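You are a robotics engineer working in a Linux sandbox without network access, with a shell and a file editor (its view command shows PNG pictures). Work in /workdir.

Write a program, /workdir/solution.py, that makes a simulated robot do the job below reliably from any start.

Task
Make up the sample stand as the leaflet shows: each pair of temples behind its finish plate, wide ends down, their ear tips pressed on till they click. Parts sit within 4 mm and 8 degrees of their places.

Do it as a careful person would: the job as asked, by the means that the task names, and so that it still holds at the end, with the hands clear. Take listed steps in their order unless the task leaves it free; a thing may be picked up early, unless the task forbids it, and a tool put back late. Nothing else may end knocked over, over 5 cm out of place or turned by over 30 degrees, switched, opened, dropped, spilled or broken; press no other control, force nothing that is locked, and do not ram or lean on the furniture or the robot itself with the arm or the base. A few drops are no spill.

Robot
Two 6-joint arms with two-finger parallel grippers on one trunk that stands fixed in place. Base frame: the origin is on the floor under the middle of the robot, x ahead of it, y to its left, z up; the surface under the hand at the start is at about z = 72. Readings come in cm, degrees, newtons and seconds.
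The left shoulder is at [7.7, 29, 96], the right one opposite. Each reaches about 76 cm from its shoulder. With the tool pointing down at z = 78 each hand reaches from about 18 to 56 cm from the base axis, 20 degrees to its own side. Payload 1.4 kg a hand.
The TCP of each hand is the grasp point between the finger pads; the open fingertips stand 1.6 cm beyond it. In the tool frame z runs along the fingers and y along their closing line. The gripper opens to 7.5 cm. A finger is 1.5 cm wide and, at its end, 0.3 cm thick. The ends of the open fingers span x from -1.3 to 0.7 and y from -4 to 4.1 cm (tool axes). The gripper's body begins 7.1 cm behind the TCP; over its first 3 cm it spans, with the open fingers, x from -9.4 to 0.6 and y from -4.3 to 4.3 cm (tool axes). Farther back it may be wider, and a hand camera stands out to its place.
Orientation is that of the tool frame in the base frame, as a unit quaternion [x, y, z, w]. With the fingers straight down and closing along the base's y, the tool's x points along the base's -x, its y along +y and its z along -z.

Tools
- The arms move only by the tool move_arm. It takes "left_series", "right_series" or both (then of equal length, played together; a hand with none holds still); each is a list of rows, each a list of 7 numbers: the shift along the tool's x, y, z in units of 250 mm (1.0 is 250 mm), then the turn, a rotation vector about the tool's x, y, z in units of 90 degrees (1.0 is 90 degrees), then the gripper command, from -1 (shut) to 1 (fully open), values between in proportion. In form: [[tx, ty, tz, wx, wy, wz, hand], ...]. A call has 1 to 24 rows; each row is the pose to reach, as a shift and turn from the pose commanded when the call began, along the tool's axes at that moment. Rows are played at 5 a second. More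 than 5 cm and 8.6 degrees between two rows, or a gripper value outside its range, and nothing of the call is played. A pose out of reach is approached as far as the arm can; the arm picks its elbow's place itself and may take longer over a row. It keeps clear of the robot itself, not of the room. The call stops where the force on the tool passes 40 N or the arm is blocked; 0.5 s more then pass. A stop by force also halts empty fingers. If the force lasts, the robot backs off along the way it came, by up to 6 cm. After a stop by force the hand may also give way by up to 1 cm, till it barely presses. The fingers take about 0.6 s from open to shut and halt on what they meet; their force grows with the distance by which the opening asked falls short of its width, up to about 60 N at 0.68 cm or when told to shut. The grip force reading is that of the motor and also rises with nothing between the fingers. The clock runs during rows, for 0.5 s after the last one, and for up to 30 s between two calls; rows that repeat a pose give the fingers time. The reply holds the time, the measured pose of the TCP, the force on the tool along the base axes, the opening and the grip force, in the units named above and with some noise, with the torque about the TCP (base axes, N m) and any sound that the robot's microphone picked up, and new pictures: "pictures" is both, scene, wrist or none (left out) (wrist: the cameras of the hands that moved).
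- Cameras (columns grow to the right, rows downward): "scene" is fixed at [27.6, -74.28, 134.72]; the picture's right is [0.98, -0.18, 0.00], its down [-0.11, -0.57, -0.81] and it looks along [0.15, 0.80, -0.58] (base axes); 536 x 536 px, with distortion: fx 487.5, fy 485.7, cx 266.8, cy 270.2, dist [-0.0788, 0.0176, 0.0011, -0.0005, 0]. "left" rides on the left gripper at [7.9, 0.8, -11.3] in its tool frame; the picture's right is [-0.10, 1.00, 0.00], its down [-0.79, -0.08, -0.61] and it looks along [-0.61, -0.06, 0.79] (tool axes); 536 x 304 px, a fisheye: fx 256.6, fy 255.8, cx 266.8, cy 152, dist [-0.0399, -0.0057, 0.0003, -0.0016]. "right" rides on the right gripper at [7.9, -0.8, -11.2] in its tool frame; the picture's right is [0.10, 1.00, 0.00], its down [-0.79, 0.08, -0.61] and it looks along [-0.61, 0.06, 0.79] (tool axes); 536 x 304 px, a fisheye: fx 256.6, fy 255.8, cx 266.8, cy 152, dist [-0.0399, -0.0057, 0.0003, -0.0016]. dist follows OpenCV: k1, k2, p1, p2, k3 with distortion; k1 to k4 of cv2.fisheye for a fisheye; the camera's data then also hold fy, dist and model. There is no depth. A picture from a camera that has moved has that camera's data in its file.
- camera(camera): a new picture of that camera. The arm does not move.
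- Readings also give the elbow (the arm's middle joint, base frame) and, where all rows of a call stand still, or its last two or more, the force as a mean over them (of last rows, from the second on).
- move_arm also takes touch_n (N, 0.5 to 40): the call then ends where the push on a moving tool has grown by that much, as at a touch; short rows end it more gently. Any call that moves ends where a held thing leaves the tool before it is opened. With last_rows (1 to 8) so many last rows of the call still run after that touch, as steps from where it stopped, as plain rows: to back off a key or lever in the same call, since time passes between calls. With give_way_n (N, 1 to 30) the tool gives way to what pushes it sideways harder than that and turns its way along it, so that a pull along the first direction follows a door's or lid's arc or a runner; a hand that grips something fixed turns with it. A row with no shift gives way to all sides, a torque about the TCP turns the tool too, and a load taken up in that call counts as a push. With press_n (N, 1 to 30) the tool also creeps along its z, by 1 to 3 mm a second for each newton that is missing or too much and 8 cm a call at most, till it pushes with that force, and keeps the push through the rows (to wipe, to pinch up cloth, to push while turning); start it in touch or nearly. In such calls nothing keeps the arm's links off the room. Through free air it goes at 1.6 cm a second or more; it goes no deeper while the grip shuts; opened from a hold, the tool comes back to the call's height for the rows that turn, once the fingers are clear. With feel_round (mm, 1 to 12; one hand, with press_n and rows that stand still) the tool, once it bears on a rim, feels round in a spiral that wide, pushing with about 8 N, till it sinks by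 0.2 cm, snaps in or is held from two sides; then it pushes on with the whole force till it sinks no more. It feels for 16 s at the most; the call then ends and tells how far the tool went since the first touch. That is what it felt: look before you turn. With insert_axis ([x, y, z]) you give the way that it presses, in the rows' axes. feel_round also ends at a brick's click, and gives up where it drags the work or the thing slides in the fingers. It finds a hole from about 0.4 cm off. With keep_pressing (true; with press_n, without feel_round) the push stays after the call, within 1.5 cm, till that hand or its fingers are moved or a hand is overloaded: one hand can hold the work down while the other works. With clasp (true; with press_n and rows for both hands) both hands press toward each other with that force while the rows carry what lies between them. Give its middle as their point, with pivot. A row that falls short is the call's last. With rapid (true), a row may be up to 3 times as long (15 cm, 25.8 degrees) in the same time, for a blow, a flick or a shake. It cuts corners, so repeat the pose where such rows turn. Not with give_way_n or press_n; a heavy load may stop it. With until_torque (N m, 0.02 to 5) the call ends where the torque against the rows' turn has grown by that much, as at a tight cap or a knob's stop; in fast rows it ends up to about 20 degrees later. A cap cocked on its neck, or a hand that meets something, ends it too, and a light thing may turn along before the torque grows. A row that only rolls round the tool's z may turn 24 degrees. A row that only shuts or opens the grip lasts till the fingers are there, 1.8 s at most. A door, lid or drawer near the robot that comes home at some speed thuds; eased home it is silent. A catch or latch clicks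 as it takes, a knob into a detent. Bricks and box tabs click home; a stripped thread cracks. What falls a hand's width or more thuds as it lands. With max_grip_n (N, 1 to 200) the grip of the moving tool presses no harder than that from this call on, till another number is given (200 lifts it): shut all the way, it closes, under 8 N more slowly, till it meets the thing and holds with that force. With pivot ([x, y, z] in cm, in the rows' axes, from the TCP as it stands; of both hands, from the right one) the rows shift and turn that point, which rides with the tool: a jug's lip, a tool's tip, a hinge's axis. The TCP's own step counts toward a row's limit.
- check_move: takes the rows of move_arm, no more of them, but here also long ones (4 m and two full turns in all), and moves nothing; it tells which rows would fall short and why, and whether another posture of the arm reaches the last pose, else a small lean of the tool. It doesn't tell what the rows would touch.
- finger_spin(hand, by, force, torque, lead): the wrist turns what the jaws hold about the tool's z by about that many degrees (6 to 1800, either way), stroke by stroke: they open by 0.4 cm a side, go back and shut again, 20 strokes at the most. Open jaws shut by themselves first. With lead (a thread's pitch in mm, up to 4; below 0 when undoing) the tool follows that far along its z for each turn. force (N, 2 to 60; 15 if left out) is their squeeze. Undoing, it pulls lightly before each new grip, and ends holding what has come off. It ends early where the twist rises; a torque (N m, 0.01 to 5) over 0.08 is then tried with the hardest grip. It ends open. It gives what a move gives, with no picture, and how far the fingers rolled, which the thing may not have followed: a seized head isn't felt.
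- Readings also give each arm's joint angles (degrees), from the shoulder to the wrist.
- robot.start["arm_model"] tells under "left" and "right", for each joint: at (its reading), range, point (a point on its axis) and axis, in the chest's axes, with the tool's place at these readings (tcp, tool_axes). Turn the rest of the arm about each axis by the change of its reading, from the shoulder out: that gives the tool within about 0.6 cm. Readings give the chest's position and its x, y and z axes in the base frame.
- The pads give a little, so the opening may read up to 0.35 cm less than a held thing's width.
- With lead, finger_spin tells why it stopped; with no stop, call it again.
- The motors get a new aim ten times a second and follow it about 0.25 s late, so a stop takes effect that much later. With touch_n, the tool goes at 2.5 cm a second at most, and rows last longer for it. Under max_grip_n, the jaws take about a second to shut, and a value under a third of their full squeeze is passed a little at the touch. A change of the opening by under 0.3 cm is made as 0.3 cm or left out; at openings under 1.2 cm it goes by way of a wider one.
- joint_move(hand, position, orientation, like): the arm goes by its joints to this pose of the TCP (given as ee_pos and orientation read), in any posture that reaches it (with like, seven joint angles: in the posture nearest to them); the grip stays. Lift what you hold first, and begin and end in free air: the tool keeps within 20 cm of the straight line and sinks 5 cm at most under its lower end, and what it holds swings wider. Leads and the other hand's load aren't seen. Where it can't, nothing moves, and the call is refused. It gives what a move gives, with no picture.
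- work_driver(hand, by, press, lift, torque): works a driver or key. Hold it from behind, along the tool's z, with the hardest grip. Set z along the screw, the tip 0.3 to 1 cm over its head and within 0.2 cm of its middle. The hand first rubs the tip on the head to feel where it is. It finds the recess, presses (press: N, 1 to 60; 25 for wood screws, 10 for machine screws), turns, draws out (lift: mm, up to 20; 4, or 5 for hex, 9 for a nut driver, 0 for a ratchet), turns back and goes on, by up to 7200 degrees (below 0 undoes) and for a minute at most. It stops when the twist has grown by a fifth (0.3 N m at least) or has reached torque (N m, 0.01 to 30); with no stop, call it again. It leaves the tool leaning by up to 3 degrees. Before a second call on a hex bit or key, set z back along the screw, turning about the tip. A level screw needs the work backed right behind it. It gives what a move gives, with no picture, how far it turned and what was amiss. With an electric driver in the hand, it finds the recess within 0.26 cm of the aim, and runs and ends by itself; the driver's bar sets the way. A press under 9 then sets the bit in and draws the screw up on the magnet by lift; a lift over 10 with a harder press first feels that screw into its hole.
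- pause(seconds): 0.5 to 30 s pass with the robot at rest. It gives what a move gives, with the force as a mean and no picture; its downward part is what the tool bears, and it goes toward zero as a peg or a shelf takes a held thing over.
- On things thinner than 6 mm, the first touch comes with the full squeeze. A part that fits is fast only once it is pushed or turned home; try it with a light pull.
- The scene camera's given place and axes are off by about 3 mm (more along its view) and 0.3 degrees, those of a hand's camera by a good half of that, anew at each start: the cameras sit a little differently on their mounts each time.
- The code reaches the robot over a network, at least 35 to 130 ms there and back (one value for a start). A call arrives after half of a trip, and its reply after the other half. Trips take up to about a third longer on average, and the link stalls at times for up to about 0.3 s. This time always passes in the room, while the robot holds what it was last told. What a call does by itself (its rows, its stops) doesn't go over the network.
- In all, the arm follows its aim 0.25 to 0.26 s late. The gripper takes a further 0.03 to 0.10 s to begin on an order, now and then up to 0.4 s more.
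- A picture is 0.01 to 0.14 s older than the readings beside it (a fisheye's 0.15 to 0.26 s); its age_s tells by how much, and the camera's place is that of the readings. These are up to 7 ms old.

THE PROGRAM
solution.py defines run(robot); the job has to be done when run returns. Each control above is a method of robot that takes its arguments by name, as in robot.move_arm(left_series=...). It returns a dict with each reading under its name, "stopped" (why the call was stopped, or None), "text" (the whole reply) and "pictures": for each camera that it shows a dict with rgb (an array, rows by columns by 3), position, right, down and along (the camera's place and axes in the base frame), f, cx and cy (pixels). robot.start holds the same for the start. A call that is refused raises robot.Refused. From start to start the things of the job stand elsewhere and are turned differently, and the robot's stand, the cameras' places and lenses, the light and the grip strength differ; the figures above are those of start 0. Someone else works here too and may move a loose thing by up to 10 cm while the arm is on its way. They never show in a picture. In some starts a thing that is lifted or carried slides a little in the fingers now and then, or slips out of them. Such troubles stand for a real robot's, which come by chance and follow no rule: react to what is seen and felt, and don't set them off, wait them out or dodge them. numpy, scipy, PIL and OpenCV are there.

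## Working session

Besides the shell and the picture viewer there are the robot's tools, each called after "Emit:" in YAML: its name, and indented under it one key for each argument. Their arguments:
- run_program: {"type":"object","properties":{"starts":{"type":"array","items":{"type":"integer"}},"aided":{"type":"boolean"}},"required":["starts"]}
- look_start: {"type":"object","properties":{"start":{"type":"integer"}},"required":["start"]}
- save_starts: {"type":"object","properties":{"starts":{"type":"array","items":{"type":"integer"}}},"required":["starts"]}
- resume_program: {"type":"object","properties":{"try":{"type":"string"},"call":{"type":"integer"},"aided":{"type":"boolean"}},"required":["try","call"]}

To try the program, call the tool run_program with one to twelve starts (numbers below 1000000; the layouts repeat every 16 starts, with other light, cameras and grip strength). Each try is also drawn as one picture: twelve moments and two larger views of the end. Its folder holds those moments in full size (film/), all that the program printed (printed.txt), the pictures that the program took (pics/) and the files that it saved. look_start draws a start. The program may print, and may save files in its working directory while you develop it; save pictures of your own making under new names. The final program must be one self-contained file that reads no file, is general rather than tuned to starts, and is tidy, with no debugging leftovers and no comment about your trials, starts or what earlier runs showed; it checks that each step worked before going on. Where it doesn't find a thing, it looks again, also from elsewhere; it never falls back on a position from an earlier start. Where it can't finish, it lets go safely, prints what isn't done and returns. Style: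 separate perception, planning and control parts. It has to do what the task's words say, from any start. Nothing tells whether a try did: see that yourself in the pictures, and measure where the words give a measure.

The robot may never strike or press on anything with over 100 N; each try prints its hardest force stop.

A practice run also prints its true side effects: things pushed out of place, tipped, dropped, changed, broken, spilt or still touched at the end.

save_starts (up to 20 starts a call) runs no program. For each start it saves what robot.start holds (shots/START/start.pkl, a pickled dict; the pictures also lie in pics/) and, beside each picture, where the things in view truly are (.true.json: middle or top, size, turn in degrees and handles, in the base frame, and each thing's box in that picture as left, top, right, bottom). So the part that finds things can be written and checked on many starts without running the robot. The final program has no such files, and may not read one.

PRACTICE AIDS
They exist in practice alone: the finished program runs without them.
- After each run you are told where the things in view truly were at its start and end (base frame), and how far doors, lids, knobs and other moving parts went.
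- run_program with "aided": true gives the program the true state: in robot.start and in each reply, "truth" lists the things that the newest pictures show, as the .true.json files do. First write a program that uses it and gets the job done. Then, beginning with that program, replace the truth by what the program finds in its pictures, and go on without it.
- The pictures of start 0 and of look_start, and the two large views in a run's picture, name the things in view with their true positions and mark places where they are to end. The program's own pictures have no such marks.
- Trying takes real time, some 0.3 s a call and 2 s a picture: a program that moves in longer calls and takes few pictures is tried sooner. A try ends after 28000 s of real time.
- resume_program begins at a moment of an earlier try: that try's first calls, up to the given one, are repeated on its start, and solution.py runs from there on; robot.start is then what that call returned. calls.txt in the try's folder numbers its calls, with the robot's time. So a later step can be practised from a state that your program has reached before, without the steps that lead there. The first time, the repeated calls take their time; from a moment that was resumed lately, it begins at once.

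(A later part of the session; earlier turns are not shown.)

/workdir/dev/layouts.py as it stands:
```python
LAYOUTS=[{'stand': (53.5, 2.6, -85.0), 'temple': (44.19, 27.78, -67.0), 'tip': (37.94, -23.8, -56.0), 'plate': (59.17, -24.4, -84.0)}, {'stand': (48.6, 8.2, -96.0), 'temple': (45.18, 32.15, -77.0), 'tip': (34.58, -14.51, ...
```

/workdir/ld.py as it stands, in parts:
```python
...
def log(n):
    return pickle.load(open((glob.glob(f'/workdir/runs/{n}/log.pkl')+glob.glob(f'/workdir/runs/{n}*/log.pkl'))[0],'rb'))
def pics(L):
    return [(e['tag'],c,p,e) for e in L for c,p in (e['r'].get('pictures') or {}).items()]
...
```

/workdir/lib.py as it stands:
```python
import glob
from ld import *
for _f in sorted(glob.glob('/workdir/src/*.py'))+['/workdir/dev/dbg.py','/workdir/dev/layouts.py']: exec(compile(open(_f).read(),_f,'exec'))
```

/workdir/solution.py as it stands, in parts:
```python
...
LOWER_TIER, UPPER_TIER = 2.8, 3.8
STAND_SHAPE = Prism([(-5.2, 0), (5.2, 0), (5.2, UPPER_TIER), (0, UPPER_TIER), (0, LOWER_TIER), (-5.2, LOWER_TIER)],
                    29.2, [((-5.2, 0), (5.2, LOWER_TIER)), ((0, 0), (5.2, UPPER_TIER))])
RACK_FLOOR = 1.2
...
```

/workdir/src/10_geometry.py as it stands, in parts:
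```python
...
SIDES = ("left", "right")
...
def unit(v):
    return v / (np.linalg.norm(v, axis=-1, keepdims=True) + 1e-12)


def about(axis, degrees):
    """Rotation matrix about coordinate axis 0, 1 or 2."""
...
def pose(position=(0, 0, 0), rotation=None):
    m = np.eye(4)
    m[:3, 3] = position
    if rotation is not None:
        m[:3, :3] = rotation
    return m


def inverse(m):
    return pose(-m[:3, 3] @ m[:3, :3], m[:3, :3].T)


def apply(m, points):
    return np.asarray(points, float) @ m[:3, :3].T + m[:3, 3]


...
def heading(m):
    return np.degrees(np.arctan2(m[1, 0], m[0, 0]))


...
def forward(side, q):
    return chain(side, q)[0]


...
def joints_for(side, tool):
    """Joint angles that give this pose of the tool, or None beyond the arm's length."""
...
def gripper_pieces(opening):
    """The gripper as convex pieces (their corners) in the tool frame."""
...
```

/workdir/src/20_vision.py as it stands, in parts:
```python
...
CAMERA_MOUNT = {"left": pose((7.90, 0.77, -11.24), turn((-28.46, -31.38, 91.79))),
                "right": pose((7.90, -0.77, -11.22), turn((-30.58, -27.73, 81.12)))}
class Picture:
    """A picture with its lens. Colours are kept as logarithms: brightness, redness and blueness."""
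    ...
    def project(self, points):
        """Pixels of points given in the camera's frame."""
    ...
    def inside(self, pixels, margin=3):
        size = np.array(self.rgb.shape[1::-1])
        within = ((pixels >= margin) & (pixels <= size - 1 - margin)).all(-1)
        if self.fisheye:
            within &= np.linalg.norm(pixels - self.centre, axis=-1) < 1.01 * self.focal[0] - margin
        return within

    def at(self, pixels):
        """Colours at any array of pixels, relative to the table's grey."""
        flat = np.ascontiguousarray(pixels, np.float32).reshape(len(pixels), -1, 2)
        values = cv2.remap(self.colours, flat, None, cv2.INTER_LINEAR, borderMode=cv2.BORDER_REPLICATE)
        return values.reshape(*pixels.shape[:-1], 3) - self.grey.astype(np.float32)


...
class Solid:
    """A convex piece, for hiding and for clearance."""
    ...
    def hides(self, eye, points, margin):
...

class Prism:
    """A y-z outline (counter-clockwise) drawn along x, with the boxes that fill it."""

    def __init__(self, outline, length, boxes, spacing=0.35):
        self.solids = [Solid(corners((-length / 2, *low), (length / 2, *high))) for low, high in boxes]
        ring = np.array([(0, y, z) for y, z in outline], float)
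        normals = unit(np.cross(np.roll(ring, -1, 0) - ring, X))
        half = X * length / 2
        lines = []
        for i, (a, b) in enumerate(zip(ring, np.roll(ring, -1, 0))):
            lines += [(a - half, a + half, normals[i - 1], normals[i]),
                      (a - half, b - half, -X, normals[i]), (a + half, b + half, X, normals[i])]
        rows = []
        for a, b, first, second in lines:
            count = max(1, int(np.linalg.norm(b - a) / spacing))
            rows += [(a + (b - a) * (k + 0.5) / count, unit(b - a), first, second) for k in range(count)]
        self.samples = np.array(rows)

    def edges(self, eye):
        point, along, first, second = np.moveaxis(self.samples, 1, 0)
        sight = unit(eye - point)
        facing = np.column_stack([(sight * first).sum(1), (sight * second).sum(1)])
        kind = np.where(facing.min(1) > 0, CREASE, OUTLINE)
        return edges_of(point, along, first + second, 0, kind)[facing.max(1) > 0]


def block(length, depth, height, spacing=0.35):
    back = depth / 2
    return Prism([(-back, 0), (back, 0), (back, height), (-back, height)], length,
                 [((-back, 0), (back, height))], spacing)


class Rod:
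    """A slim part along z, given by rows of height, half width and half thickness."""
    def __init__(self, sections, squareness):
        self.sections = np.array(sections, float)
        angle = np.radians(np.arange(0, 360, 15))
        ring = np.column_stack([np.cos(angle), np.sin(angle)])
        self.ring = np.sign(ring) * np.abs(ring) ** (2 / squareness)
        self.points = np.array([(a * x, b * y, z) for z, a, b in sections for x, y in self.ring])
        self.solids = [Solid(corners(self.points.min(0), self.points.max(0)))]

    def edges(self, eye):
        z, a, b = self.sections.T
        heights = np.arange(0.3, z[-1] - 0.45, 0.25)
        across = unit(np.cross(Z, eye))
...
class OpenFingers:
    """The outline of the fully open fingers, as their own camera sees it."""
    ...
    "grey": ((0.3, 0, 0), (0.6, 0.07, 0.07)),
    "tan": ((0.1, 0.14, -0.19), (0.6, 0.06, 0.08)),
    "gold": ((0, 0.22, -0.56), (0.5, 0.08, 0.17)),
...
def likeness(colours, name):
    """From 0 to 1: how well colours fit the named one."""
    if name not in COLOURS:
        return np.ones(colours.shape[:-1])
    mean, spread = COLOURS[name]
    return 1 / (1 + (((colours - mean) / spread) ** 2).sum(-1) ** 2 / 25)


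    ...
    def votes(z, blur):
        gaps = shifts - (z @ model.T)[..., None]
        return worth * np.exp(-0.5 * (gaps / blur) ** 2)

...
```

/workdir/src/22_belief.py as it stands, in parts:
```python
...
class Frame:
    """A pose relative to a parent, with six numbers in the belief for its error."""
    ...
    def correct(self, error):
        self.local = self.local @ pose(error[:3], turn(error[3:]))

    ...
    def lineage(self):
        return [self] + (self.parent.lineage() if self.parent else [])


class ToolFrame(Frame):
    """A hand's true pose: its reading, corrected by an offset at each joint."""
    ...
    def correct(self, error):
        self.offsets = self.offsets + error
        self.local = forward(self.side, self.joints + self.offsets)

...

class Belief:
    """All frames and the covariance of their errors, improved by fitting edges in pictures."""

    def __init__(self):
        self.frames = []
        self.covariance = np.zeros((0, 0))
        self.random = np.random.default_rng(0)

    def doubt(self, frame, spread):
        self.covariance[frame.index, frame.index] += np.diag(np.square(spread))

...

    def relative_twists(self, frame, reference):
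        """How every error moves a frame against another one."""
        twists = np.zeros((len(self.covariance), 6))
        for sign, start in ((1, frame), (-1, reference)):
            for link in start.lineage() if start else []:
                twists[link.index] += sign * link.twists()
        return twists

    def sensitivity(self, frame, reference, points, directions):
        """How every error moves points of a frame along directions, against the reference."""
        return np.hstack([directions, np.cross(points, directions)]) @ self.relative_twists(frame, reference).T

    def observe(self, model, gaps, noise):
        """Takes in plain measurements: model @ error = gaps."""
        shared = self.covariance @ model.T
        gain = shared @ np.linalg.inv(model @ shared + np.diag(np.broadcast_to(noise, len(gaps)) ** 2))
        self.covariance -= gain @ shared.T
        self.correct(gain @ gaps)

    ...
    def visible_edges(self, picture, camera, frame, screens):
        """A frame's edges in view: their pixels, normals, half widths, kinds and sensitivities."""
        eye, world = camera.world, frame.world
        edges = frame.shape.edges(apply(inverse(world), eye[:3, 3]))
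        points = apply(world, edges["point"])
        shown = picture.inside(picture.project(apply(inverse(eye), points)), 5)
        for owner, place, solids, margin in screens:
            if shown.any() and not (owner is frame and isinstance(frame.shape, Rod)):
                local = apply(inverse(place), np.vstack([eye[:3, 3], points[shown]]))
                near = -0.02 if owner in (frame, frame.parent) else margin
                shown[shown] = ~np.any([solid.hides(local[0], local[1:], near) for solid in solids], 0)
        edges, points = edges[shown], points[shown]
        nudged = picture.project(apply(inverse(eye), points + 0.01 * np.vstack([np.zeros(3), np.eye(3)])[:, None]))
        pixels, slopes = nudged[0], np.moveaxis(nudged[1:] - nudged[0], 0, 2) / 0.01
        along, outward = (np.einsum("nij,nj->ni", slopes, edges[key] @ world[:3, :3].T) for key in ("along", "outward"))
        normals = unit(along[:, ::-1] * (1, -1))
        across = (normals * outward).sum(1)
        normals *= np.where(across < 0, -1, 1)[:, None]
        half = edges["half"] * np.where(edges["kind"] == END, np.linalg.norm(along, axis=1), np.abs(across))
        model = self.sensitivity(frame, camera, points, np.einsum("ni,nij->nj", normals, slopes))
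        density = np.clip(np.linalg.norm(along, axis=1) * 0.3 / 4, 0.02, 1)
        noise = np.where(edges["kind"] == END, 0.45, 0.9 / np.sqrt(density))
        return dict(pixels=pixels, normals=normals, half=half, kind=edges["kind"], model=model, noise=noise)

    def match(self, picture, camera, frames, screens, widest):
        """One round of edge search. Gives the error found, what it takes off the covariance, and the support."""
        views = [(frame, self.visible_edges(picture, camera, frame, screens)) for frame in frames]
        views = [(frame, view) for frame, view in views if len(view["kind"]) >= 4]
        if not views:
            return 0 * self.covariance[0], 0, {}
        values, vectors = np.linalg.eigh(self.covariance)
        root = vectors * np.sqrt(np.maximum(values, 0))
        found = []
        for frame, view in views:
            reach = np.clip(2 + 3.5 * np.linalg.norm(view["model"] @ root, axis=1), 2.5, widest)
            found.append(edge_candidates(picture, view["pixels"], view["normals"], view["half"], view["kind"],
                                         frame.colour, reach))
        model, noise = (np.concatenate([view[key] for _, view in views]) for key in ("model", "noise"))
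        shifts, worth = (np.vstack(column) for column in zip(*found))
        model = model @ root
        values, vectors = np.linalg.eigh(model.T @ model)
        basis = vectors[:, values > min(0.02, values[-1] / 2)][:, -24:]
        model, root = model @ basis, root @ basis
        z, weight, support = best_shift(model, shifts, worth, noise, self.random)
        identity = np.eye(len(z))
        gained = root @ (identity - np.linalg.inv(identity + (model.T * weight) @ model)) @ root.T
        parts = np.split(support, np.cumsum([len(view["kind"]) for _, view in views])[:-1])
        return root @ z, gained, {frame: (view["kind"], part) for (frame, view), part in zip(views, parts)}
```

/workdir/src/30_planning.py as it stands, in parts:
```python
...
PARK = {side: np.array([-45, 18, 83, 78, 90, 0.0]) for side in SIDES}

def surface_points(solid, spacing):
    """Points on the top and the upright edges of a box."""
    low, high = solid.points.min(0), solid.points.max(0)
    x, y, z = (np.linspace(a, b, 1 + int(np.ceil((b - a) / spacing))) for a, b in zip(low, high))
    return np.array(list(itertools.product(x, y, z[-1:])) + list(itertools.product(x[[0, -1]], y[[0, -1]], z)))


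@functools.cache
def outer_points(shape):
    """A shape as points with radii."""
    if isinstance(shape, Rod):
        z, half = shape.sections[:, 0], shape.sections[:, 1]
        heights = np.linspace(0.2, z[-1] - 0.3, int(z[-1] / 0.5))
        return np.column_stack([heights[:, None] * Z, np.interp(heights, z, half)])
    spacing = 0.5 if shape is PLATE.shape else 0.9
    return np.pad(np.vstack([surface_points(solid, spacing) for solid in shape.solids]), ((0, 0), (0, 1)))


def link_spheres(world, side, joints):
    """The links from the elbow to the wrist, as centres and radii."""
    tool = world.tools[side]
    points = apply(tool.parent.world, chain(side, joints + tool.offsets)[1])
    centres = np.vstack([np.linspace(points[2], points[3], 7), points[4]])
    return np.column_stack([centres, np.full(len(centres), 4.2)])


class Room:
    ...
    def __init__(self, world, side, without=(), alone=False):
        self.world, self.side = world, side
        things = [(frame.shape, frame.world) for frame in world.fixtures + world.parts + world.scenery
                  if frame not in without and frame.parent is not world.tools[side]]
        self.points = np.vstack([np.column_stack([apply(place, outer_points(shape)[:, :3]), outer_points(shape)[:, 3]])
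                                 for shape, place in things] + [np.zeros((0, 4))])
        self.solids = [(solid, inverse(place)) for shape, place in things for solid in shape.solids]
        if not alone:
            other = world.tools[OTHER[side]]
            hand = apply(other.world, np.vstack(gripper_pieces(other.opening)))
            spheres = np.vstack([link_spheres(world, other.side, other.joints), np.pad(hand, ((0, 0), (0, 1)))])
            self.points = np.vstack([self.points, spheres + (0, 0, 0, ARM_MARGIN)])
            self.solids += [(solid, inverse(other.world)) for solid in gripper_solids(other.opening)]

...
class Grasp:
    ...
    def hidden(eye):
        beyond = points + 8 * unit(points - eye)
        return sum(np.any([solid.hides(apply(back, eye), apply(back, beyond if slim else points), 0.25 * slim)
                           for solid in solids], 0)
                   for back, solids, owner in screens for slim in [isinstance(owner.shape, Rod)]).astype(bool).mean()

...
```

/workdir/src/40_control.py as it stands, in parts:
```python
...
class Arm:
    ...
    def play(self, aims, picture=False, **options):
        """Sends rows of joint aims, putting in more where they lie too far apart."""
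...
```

```bash
cd /workdir && python - <<'EOF'
s=open('src/20_vision.py').read()
a=s.index('class Prism:');b=s.index('    def edges(self, eye):\n        point, along')
s=s[:a]+'''class Prism:
    """A y-z outline (counter-clockwise) drawn along x. Its pieces are the corners of each convex part."""

    def __init__(self, outline, length, pieces=None, spacing=0.35, padding=0):
        ring = np.array([(0, y, z) for y, z in outline], float)
        normals = unit(np.cross(np.roll(ring, -1, 0) - ring, X))
        half = X * length / 2
        self.solids = [Solid(np.vstack([ring[piece] - half, ring[piece] + half])) for piece in pieces or [slice(None)]]
        lines, surface = [], []
        for i, (a, b) in enumerate(zip(ring, np.roll(ring, -1, 0))):
            lines += [(a - half, a + half, normals[i - 1], normals[i]),
                      (a - half, b - half, -X, normals[i]), (a + half, b + half, X, normals[i])]
            rows, columns = (2 + int(span / (2.5 * spacing)) for span in (np.linalg.norm(b - a), length))
            if normals[i, 2] > -0.5:
                surface += [np.linspace(p - half, p + half, columns) for p in np.linspace(a, b, rows)]
        self.spheres = np.pad(np.vstack(surface), ((0, 0), (0, 1)), constant_values=padding)
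        rows = []
        for a, b, first, second in lines:
            count = max(1, int(np.linalg.norm(b - a) / spacing))
            rows += [(a + (b - a) * (k + 0.5) / count, unit(b - a), first, second) for k in range(count)]
        self.samples = np.array(rows)

'''+s[b:]
s=s.replace('''    return Prism([(-back, 0), (back, 0), (back, height), (-back, height)], length,
                 [((-back, 0), (back, height))], spacing)''','''    return Prism([(-back, 0), (back, 0), (back, height), (-back, height)], length, spacing=spacing)''')
s=s.replace('''self.points.max(0)))]
''','''self.points.max(0)))]
        z, half = self.sections.T[:2]
        heights = np.linspace(0.2, z[-1] - 0.3, int(z[-1] / 0.5))
        self.spheres = np.column_stack([heights[:, None] * Z, np.interp(heights, z, half)])
''')
s=s.replace('''    "tan": (''','''    "white": ((0.75, 0.02, 0), (0.22, 0.07, 0.07)),
    "tan": (''')
open('src/20_vision.py','w').write(s)

s=open('src/22_belief.py').read()
s=s.replace('''    def relative_twists(''','''    def snapshot(self):
        return self.covariance.copy(), [dict(vars(frame)) for frame in self.frames]

    def restore(self, snapshot):
        self.covariance = snapshot[0].copy()
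        for frame, state in zip(self.frames, snapshot[1]):
            vars(frame).update(state)

    def relative_twists(''')
s=s.replace('''kind=edges["kind"], model=model, noise=noise)''','''kind=edges["kind"], model=model, noise=noise,
                    lengthwise=np.abs(edges["along"][:, 0]) > 0.7)''')
s=s.replace('''{frame: (view["kind"], part) for (frame, view), part in zip(views, parts)}''','''{frame: Support(view, part) for (frame, view), part in zip(views, parts)}''')
s=s.replace('''class Belief:''','''class Support:
    """How well a picture bears out a frame's edges, from 0 to 1."""

    def __init__(self, view, votes):
        self.count, self.mean = len(votes), votes.mean()
        groups = [votes[view["lengthwise"] == way] for way in (True, False)]
        self.weakest = min([group.mean() for group in groups if len(group) >= 20], default=self.mean)


class Belief:''')
open('src/22_belief.py','w').write(s)

s=open('src/30_planning.py').read()
a=s.index('def surface_points');b=s.index('def link_spheres')
s=s[:a]+s[b:]
s=s.replace('outer_points(shape)','shape.spheres').replace('world.fixtures + world.parts + world.scenery','world.things')
open('src/30_planning.py','w').write(s)
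EOF
cat > src/24_world.py <<'EOF'

# ======================================================================================
# Perception: the things of the job
# ======================================================================================

TABLE = 72.0
FINISHES = ("gold", "nickel", "copper", "black")
TIP_FOR = dict(zip(FINISHES, ("brown", "blue", "green", "red")))
COLUMN = dict(zip(FINISHES, (-10.8, -3.6, 3.6, 10.8)))
ROW = 2.6
LOWER_TIER, UPPER_TIER = 2.8, 3.8
STAND_SIZE = (29.2, 10.4)
STAND_SHAPE = Prism([(-5.2, 0), (5.2, 0), (5.2, UPPER_TIER), (0, UPPER_TIER), (0, LOWER_TIER), (-5.2, LOWER_TIER), ],
                    29.2, [[0, 1, 4, 5], [1, 2, 3, 4]])
LEAFLET_SHAPE = Prism([(0, 0), (15, 0), (15, 25.8)], 42.4, spacing=0.8, padding=1.2)
RACK_FLOOR = 1.2
TIP_DEPTH = 2.45
EIGHT_HOLES = list(itertools.product((-4.8, -1.6, 1.6, 4.8), (-2, 2)))


class Kind:
    """One kind of part and its rack. A part's frame is at the middle of its lower end."""

    def __init__(self, name, shape, size, colours, rack, holes, play):
        self.name, self.shape, self.colours, self.holes, self.play = name, shape, colours, holes, play
        self.width, self.thickness, self.length = size
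        self.rack_size = rack


TEMPLE = Kind("temple", Rod([(0, 0.3, 0.1), (6.2, 0.27, 0.1), (7.3, 0.19, 0.1), (10.2, 0.18, 0.1), (10.4, 0.07, 0.05)], 5),
              (0.6, 0.2, 10.4), 2 * FINISHES, (13.35, 8.05, 3.1), EIGHT_HOLES, (0.03, 0.03, 0.01, 1.5, 1.5, 2))
TIP = Kind("ear tip", Rod([(0, 0.37, 0.27), (2.4, 0.39, 0.28), (4.2, 0.5, 0.35), (4.8, 0.49, 0.35), (5.3, 0.35, 0.25),
                           (5.55, 0.12, 0.09)], 2.5),
           (1.0, 0.7, 5.6), 2 * tuple(TIP_FOR.values()), (13.4, 8.05, 2.45), EIGHT_HOLES, (0.02, 0.02, 0.01, 0.5, 0.5, 1))
PLATE = Kind("plate", block(4, 0.3, 3.2, 0.25), (4.0, 0.3, 3.2), FINISHES, (12.5, 8.05, 1.85),
             list(itertools.product((-2.7, 2.7), (-2, 2))), (0.02, 0.02, 0.01, 0.7, 0.1, 0.4))
KINDS = (TEMPLE, TIP, PLATE)


class Fixture(Frame):
    """A thing that stands on the table: the stand, a rack or the leaflet."""

    def __init__(self, belief, name, shape, colour, kind=None):
        super().__init__(belief, np.eye(4), None, shape, colour)
        self.name, self.kind, self.found = name, kind, False

    def __str__(self):
        return self.name


class Seat:
    """A place for a part: its pose when home, how far that lies below the mouth, and the colour that belongs there."""

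    def __init__(self, kind, frame, position, depth, colour=None):
        self.kind, self.frame, self.local, self.depth, self.colour = kind, frame, pose(position), depth, colour

    @property
    def world(self):
        return self.frame.world @ self.local

    @property
    def fixture(self):
        return self.frame.lineage()[-1]


class Part(Frame):
    def __init__(self, belief, seat):
        super().__init__(belief, seat.local, seat.frame, seat.kind.shape)
        self.kind, self.seat = seat.kind, seat
        belief.doubt(self, self.kind.play)

    @property
    def found(self):
        return all(link.found for link in self.lineage() if isinstance(link, Fixture))

    def __str__(self):
        return f"{self.colour} {self.kind.name}"


@functools.cache
def solids_at(tenths):
    return [Solid(piece) for piece in gripper_pieces(tenths / 10)]


def gripper_solids(opening):
    return solids_at(round(10 * opening))


class World:
    """What is known of the arms, the stand, the racks and the parts."""

    def __init__(self):
        self.belief = belief = Belief()
        self.tools, self.cameras, self.greys, self.seen_from = {}, {}, {}, {}
        for side in SIDES:
            tool = self.tools[side] = ToolFrame(belief, side, Frame(belief, np.eye(4)))
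            tool.shape = OpenFingers()
            self.cameras[side] = Frame(belief, CAMERA_MOUNT[side], tool)
            belief.doubt(tool.parent, (2, 0.7, 1, 0, 0, 0))
            belief.doubt(tool, (0.8, 1.3, 1.3, 3.5, 1.5, 2.3))
            belief.doubt(self.cameras[side], [0.16] * 6)
        for tool in self.tools.values():
            self.read_joints(tool.side, np.array([5, 25, 85, 70, 90, 0.0]))
            tcp = np.tile(tool.world[:3, 3], (3, 1))
            belief.observe(belief.sensitivity(tool, None, tcp, np.eye(3)), np.zeros(3), 0.6)
        self.stand = Fixture(belief, "stand", STAND_SHAPE, "tan")
        self.leaflet = Fixture(belief, "leaflet", LEAFLET_SHAPE, "white")
        self.racks = {kind: Fixture(belief, kind.name + " rack", block(*kind.rack_size), "grey", kind) for kind in KINDS}
        self.fixtures = [self.stand, *self.racks.values(), self.leaflet]
        self.seats = [Seat(kind, rack, (x, y, RACK_FLOOR), kind.rack_size[2] - RACK_FLOOR)
                      for kind, rack in self.racks.items() for x, y in kind.holes]
        self.parts = [Part(belief, seat) for seat in self.seats]
        for finish, x in COLUMN.items():
            self.seats += [Seat(TEMPLE, self.stand, (x + offset, ROW, 2.0), UPPER_TIER - 2.0, finish) for offset in (-1.6, 1.6)]
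            self.seats.append(Seat(PLATE, self.stand, (x, -ROW, 2.0), LOWER_TIER - 2.0, finish))

    @property
    def things(self):
        """The fixtures and parts whose places are known."""
        return [thing for thing in self.fixtures + self.parts if thing.found]

    def part_in(self, seat):
        return next((part for part in self.parts if part.seat is seat), None)

    def contents(self, fixture):
        return [part for part in self.parts if fixture in part.lineage()]

    def read_joints(self, side, joints):
        self.tools[side].joints = joints
        self.tools[side].correct(np.zeros(6))

    def joints_to(self, side, place):
        """The joint readings at which the tool truly has this pose, or None."""
        tool = self.tools[side]
        joints = joints_for(side, inverse(tool.parent.world) @ place)
        return None if joints is None else joints - tool.offsets

    def tool_at(self, side, joints):
        tool = self.tools[side]
        return tool.parent.world @ forward(side, joints + tool.offsets)

    def screens(self, camera):
        """Everything that can hide an edge: owner, pose, solids and margin."""
        screens = [(thing, thing.world, thing.shape.solids, 0.08) for thing in self.things]
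        for side, tool in self.tools.items():
            own = side == camera
            screens.append((tool, tool.world, gripper_solids(tool.opening)[:9 if own else None], 0.12 if own else 0.4))
        return screens

    def pixels(self, picture, points):
        return picture.project(apply(inverse(self.cameras[picture.name].world), points))

    def in_sight(self, picture, points, margin, but=()):
        """Which points the picture shows, if anything but the given owners can hide them."""
        shown = picture.inside(self.pixels(picture, points))
        for owner, place, solids, _ in self.screens(picture.name):
            if owner not in but:
                local = apply(inverse(place), np.vstack([self.cameras[picture.name].world[:3, 3], points[shown]]))
                shown[shown] = ~np.any([solid.hides(local[0], local[1:], margin) for solid in solids], 0)
        return shown

    def colours_at(self, picture, points):
        return picture.at(self.pixels(picture, points)[:, None])[:, 0] if len(points) else np.zeros((0, 3))

    def balance(self, picture):
        """Takes the table's grey as the measure of the picture's colours."""
        points = np.array(list(itertools.product(np.arange(32, 72, 1.5), np.arange(-30, 33, 1.5), [TABLE])))
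        picture.grey = self.greys.get(picture.name, picture.grey)
        colours = self.colours_at(picture, points[self.in_sight(picture, points, 0.4)])
        greyish = colours[(np.abs(colours) < (0.5, 0.12, 0.12)).all(1)]
        if len(greyish) > 15:
            picture.grey = self.greys[picture.name] = picture.grey + np.median(greyish, 0)

    def receive(self, side, data):
        """Makes a picture ready for fitting, and allows for the arm's travel since its last one."""
        picture, tool = Picture(side, data), self.tools[side]
        joints = joints_for(side, picture.stated_pose @ inverse(CAMERA_MOUNT[side]))
        travel = np.abs(joints - self.seen_from.get(side, joints)).max()
        self.seen_from[side] = joints
        self.read_joints(side, joints)
        self.belief.doubt(tool, [min(0.07 + 0.008 * travel, 0.3)] * 6)
        self.belief.doubt(tool.parent, [min(0.015 + 0.003 * travel, 0.12)] * 3 + [0] * 3)
        for fixture in self.fixtures:
            self.belief.doubt(fixture, (0.015, 0.015, 0, 0, 0, 0.04))
        self.balance(picture)
        return picture

    def fit(self, picture, frames, widths=(22, 5), screens=None):
        """Fits frames to a picture. Gives the support for each one in view."""
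        gained, support = 0, {}
        for widest in widths:
            error, gained, support = self.belief.match(picture, self.cameras[picture.name], frames,
                                                       self.screens(picture.name) if screens is None else screens, widest)
            self.belief.correct(error)
        self.belief.covariance -= gained
        return support

    def calibrate_mount(self, picture):
        """Finds how the camera sits on its hand from the open fingers."""
        self.fit(picture, [self.tools[picture.name]], (12, 3), [])

    def landmarks(self):
        """The stand, the racks, and the parts that stand in them without much play."""
        return [thing for thing in self.things if thing is not self.leaflet and thing.colour
                and (thing in self.fixtures or thing.kind is not TEMPLE and thing.parent in self.fixtures)]
EOF
python - <<'EOF'
s=open('/workdir/src/24_world.py').read()
s=s.replace('''STAND_SHAPE = Prism([(-5.2, 0), (5.2, 0), (5.2, UPPER_TIER), (0, UPPER_TIER), (0, LOWER_TIER), (-5.2, LOWER_TIER), ],
                    29.2, [[0, 1, 4, 5], [1, 2, 3, 4]])''','''STAND_SHAPE = Prism([(-5.2, 0), (5.2, 0), (5.2, UPPER_TIER), (0, UPPER_TIER), (0, LOWER_TIER), (-5.2, LOWER_TIER)],
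                    29.2, [[0, 1, 4, 5], [1, 2, 3, 4]])''')
open('/workdir/src/24_world.py','w').write(s)
EOF
cat > src/26_search.py <<'EOF'

# ======================================================================================
# Perception: searching the table
# ======================================================================================

CELL = 0.35
TABLE_GRID = np.stack(np.meshgrid(np.arange(12, 100, CELL), np.arange(-48, 54, CELL), [TABLE], indexing="ij"), -1)[:, :, 0]


class TopView:
    """A picture laid out over the table, at any height."""

    def __init__(self, world, picture):
        self.world, self.picture = world, picture
        clear = np.ones(picture.rgb.shape[:2], np.uint8)
        for owner, place, solids, _ in world.screens(picture.name):
            if owner not in world.parts:
                for solid in solids:
                    points = solid.points
                    pixels = world.pixels(picture, apply(place, np.reshape((points[:, None] + points) / 2, (-1, 3))))
                    cv2.fillConvexPoly(clear, cv2.convexHull(pixels.astype(np.int32)), 0)
        self.clear = cv2.erode(clear, np.ones((3, 3)))

    def evidence(self, height, measure):
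        """A measure of the colours seen at a height; not a number where they are hidden."""
        pixels = self.world.pixels(self.picture, TABLE_GRID + height * Z).astype(np.float32)
        shown = self.picture.inside(pixels) & (cv2.remap(self.clear, pixels, None, cv2.INTER_NEAREST) > 0)
        return np.where(shown, measure(self.picture.at(pixels)), np.nan).astype(np.float32)

    def colour(self, height, name):
        return self.evidence(height, lambda colours: likeness(colours, name))


def patch(length, depth, y=0):
    """Points that fill a rectangle."""
    return np.reshape(np.stack(np.meshgrid(np.arange(-length / 2, length / 2 + 0.01, CELL / 2),
                                           y + np.arange(-depth / 2, depth / 2 + 0.01, CELL / 2)), -1), (-1, 2))


def border(length, depth, width):
    """Points around a rectangle."""
    points = patch(length + 2 * width, depth + 2 * width)
    return points[(np.abs(points) > (length / 2 + 0.2, depth / 2 + 0.2)).any(1)]


def stand_clues(view):
    """Clues are a map of evidence, points of the thing at which to take its mean, and a weight."""
    tan = np.minimum(view.colour(0.4, "tan"), view.colour(LOWER_TIER, "tan"))
    return [(np.nan_to_num(tan, nan=0.4), patch(*STAND_SIZE), 1), (np.nan_to_num(tan), border(*STAND_SIZE, 2), -1)]


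def leaflet_clues(view):
    clues = []
    for height in (1.0, 7.0):
        white = np.nan_to_num(view.colour(height, "white"), nan=0.3)
        clues += [(white, patch(41, 1.2, 0.58 * height), 0.5), (white, patch(46, 1, 0.58 * height)[[0, 4, -5, -1]], -0.15)]
    return clues + [(np.nan_to_num(view.colour(0, "grey")) - np.nan_to_num(view.colour(0, "white")), patch(42, 1.5, -1.3), 0.4)]


def rack_clues(view, kind, parts):
    length, depth, height = kind.rack_size
    light = np.nan_to_num(view.evidence(height, lambda c: np.clip(c[..., 0], -0.1, 0.3) / 0.3 * likeness(c, "grey")))
    clues = [(light, patch(length, depth), 0.4), (light, border(length, depth, 1.2), -0.4)]
    heights = np.linspace(height + 0.7, min(RACK_FLOOR + kind.length - 0.4, 8), 5)
    columns = {}
    for name in set(kind.colours):
        column = np.mean([np.nan_to_num(view.colour(z, name)) for z in heights], 0)
        columns[name] = cv2.dilate(column - cv2.blur(column, (9, 9)), np.ones((3, 3) if kind is TEMPLE else (1, 1)))
    columns[None] = np.max(list(columns.values()), 0)
    footprint = patch(kind.width - 0.6, 0) if kind is PLATE else np.zeros((1, 2))
    for colour in {part.colour for part in parts}:
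        points = [footprint + part.seat.local[:2, 3] for part in parts if part.colour == colour]
        clues.append((columns[colour], np.vstack(points), 1.5 * len(points) / len(kind.holes)))
    return clues


def best_places(clues, headings, count):
    """The likeliest poses on the table, each with its score."""
    best, heading_of = np.full(TABLE_GRID.shape[:2], -np.inf), np.zeros(TABLE_GRID.shape[:2])
    for angle in headings:
        score = 0
        for evidence, points, weight in clues:
            cells = np.round(points @ about(2, angle)[:2, :2].T / CELL).astype(int)
            reach = np.abs(cells).max(0)
            kernel = np.zeros(2 * reach + 1, np.float32)
            np.add.at(kernel, tuple((cells + reach).T), weight / len(cells))
            score = score + cv2.filter2D(evidence, -1, kernel, borderType=cv2.BORDER_CONSTANT)
        heading_of[score > best] = angle
        best = np.maximum(best, score)
    places = []
    for _ in range(count):
        cell = np.unravel_index(np.argmax(best), best.shape)
        places.append((best[cell], pose(TABLE_GRID[cell], about(2, heading_of[cell]))))
        best[np.linalg.norm(TABLE_GRID - TABLE_GRID[cell], axis=2) < 1.8] = -np.inf
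    return places


def candidates(world, picture, fixture):
    """Poses that a fixture may have, going by one picture, each with a score."""
    view = TopView(world, picture)
    if fixture is world.stand:
        return best_places(stand_clues(view), range(-180, 0, 3), 1)
    if fixture is world.leaflet:
        return best_places(leaflet_clues(view), range(-135, -44, 3), 1)
    return best_places(rack_clues(view, fixture.kind, world.contents(fixture)), range(-180, 0, 3), 3)
EOF
cat > t8.py <<'EOF'
from lib import *
import time
for s in (21,22,25,11,4,26):
    L=log('018_start%d'%s);lay=LAYOUTS[s%16]
    for t,h,p,e in pics(L)[3:]:
        if t=='C': continue
        W=World()
        for k in SIDES: W.read_joints(k,PARK[k])
        pic=W.receive(h,p);W.balance(pic);out=[];t0=time.time()
        for f,k in ((W.stand,'stand'),(W.leaflet,None),(W.racks[TEMPLE],'temple'),(W.racks[TIP],'tip'),(W.racks[PLATE],'plate')):
            c=candidates(W,pic,f);sc,T=c[0];d=np.r_[T[:2,3],heading(T)]-(lay[k] if k else 0)
            if k: d[2]=(d[2]+90)%180-90
            out.append('%s %.2f%s (%.0f %.0f %.0f)'%(f.name[:3],sc,'/%.2f'%c[1][0] if len(c)>1 else '',*d))
        print(s,h[0],t,' | '.join(out))
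print(time.time()-t0)
EOF
python t8.py
```

```text
21 l A sta 0.40 (-47 -37 -5) | lea 0.29 (24 -35 -48) | tem 0.00/0.00 (-37 -68 75) | ear 0.00/0.00 (-32 -29 -82) | pla 0.00/0.00 (-54 -26 -65)
21 l B sta 0.40 (-47 -37 -5) | lea 0.29 (24 -35 -48) | tem 0.00/0.00 (-37 -68 75) | ear 0.00/0.00 (-32 -29 -82) | pla 0.00/0.00 (-54 -26 -65)
21 r A sta 0.40 (-47 -37 -5) | lea 0.29 (24 -35 -48) | tem 0.00/0.00 (-37 -68 75) | ear 0.00/0.00 (-32 -29 -82) | pla 0.00/0.00 (-54 -26 -65)
21 r B sta 0.40 (-47 -37 -5) | lea 0.29 (24 -35 -48) | tem 0.00/0.00 (-37 -68 75) | ear 0.00/0.00 (-32 -29 -82) | pla 0.00/0.00 (-54 -26 -65)
22 l A sta 0.40 (-24 -35 -73) | lea 0.29 (24 -35 -48) | tem 0.00/0.00 (-37 -72 -86) | ear 0.00/0.00 (-26 -31 78) | pla 0.00/0.00 (-39 -30 -90)
22 l B sta 0.40 (-24 -35 -73) | lea 0.29 (24 -35 -48) | tem 0.00/0.00 (-37 -72 -86) | ear 0.00/0.00 (-26 -31 78) | pla 0.00/0.00 (-39 -30 -90)
22 r A sta 0.40 (-24 -35 -73) | lea 0.29 (24 -35 -48) | tem 0.00/0.00 (-37 -72 -86) | ear 0.00/0.00 (-26 -31 78) | pla 0.00/0.00 (-39 -30 -90)
22 r B sta 0.40 (-24 -35 -73) | lea 0.29 (24 -35 -48) | tem 0.00/0.00 (-37 -72 -86) | ear 0.00/0.00 (-26 -31 78) | pla 0.00/0.00 (-39 -30 -90)
25 l A sta 0.40 (-34 -46 38) | lea 0.29 (24 -35 -48) | tem 0.00/0.00 (-46 -85 -76) | ear 0.00/0.00 (-34 -35 -77) | pla 0.00/0.00 (-51 -35 77)
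25 l B sta 0.40 (-34 -46 38) | lea 0.29 (24 -35 -48) | tem 0.00/0.00 (-46 -85 -76) | ear 0.00/0.00 (-34 -35 -77) | pla 0.00/0.00 (-51 -35 77)
25 r A sta 0.40 (-34 -46 38) | lea 0.29 (24 -35 -48) | tem 0.00/0.00 (-46 -85 -76) | ear 0.00/0.00 (-34 -35 -77) | pla 0.00/0.00 (-51 -35 77)
25 r B sta 0.40 (-34 -46 38) | lea 0.29 (24 -35 -48) | tem 0.00/0.00 (-46 -85 -76) | ear 0.00/0.00 (-34 -35 -77) | pla 0.00/0.00 (-51 -35 77)
11 l A sta 0.40 (-27 -30 -7) | lea 0.29 (24 -35 -48) | tem 0.00/0.00 (-26 -71 -79) | ear 0.00/0.00 (-16 -29 61) | pla 0.00/0.00 (-34 -19 -88)
11 l B sta 0.40 (-27 -30 -7) | lea 0.29 (24 -35 -48) | tem 0.00/0.00 (-26 -71 -79) | ear 0.00/0.00 (-16 -29 61) | pla 0.00/0.00 (-34 -19 -88)
11 r A sta 0.40 (-27 -30 -7) | lea 0.29 (24 -35 -48) | tem 0.00/0.00 (-26 -71 -79) | ear 0.00/0.00 (-16 -29 61) | pla 0.00/0.00 (-34 -19 -88)
11 r B sta 0.40 (-27 -30 -7) | lea 0.29 (24 -35 -48) | tem 0.00/0.00 (-26 -71 -79) | ear 0.00/0.00 (-16 -29 61) | pla 0.00/0.00 (-34 -19 -88)
4 l A sta 0.40 (-35 -30 13) | lea 0.29 (24 -35 -48) | tem 0.00/0.00 (-35 -70 -59) | ear 0.00/0.00 (-31 -19 -67) | pla 0.00/0.00 (-50 -20 84)
4 l B sta 0.40 (-35 -30 13) | lea 0.29 (24 -35 -48) | tem 0.00/0.00 (-35 -70 -59) | ear 0.00/0.00 (-31 -19 -67) | pla 0.00/0.00 (-50 -20 84)
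4 r A sta 0.40 (-35 -30 13) | lea 0.29 (24 -35 -48) | tem 0.00/0.00 (-35 -70 -59) | ear 0.00/0.00 (-31 -19 -67) | pla 0.00/0.00 (-50 -20 84)
4 r B sta 0.40 (-35 -30 13) | lea 0.29 (24 -35 -48) | tem 0.00/0.00 (-35 -70 -59) | ear 0.00/0.00 (-31 -19 -67) | pla 0.00/0.00 (-50 -20 84)
26 l A sta 0.40 (-31 -41 -43) | lea 0.29 (24 -35 -48) | tem 0.00/0.00 (-37 -81 -74) | ear 0.00/0.00 (-28 -30 -62) | pla 0.00/0.00 (-44 -32 88)
26 l B sta 0.40 (-31 -41 -43) | lea 0.29 (24 -35 -48) | tem 0.00/0.00 (-37 -81 -74) | ear 0.00/0.00 (-28 -30 -62) | pla 0.00/0.00 (-44 -32 88)
26 r A sta 0.40 (-31 -41 -43) | lea 0.29 (24 -35 -48) | tem 0.00/0.00 (-37 -81 -74) | ear 0.00/0.00 (-28 -30 -62) | pla 0.00/0.00 (-44 -32 88)
26 r B sta 0.40 (-31 -41 -43) | lea 0.29 (24 -35 -48) | tem 0.00/0.00 (-37 -81 -74) | ear 0.00/0.00 (-28 -30 -62) | pla 0.00/0.00 (-44 -32 88)
3.62270188331604
```

```bash
cd /workdir; ls; wc -l src/*.py dev/*.py
```

```text
an3.py
cam0.py
dev
dq.pkl
fake.py
feas.py
fit1.py
fit2.py
kin0.py
lay.py
ld.py
lib.py
mont.py
pics
runs
shots
solution.py
src
start0
t1.py
t2.py
t3.py
t4.py
t5.py
t6.py
t7.py
t8.py
tr.py
trk0.py
v
  150 src/10_geometry.py
  275 src/20_vision.py
  167 src/22_belief.py
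  205 src/24_world.py
  105 src/26_search.py
  210 src/30_planning.py
  131 src/40_control.py
   37 dev/base.py
   42 dev/dbg.py
   28 dev/e1.py
   29 dev/e2.py
   26 dev/e3.py
   24 dev/e4.py
   21 dev/e5.py
   33 dev/e6.py
   86 dev/e7.py
   36 dev/e8.py
   11 dev/e9.py
   83 dev/hand0.py
   42 dev/kin.py
    1 dev/layouts.py
 1742 total
```

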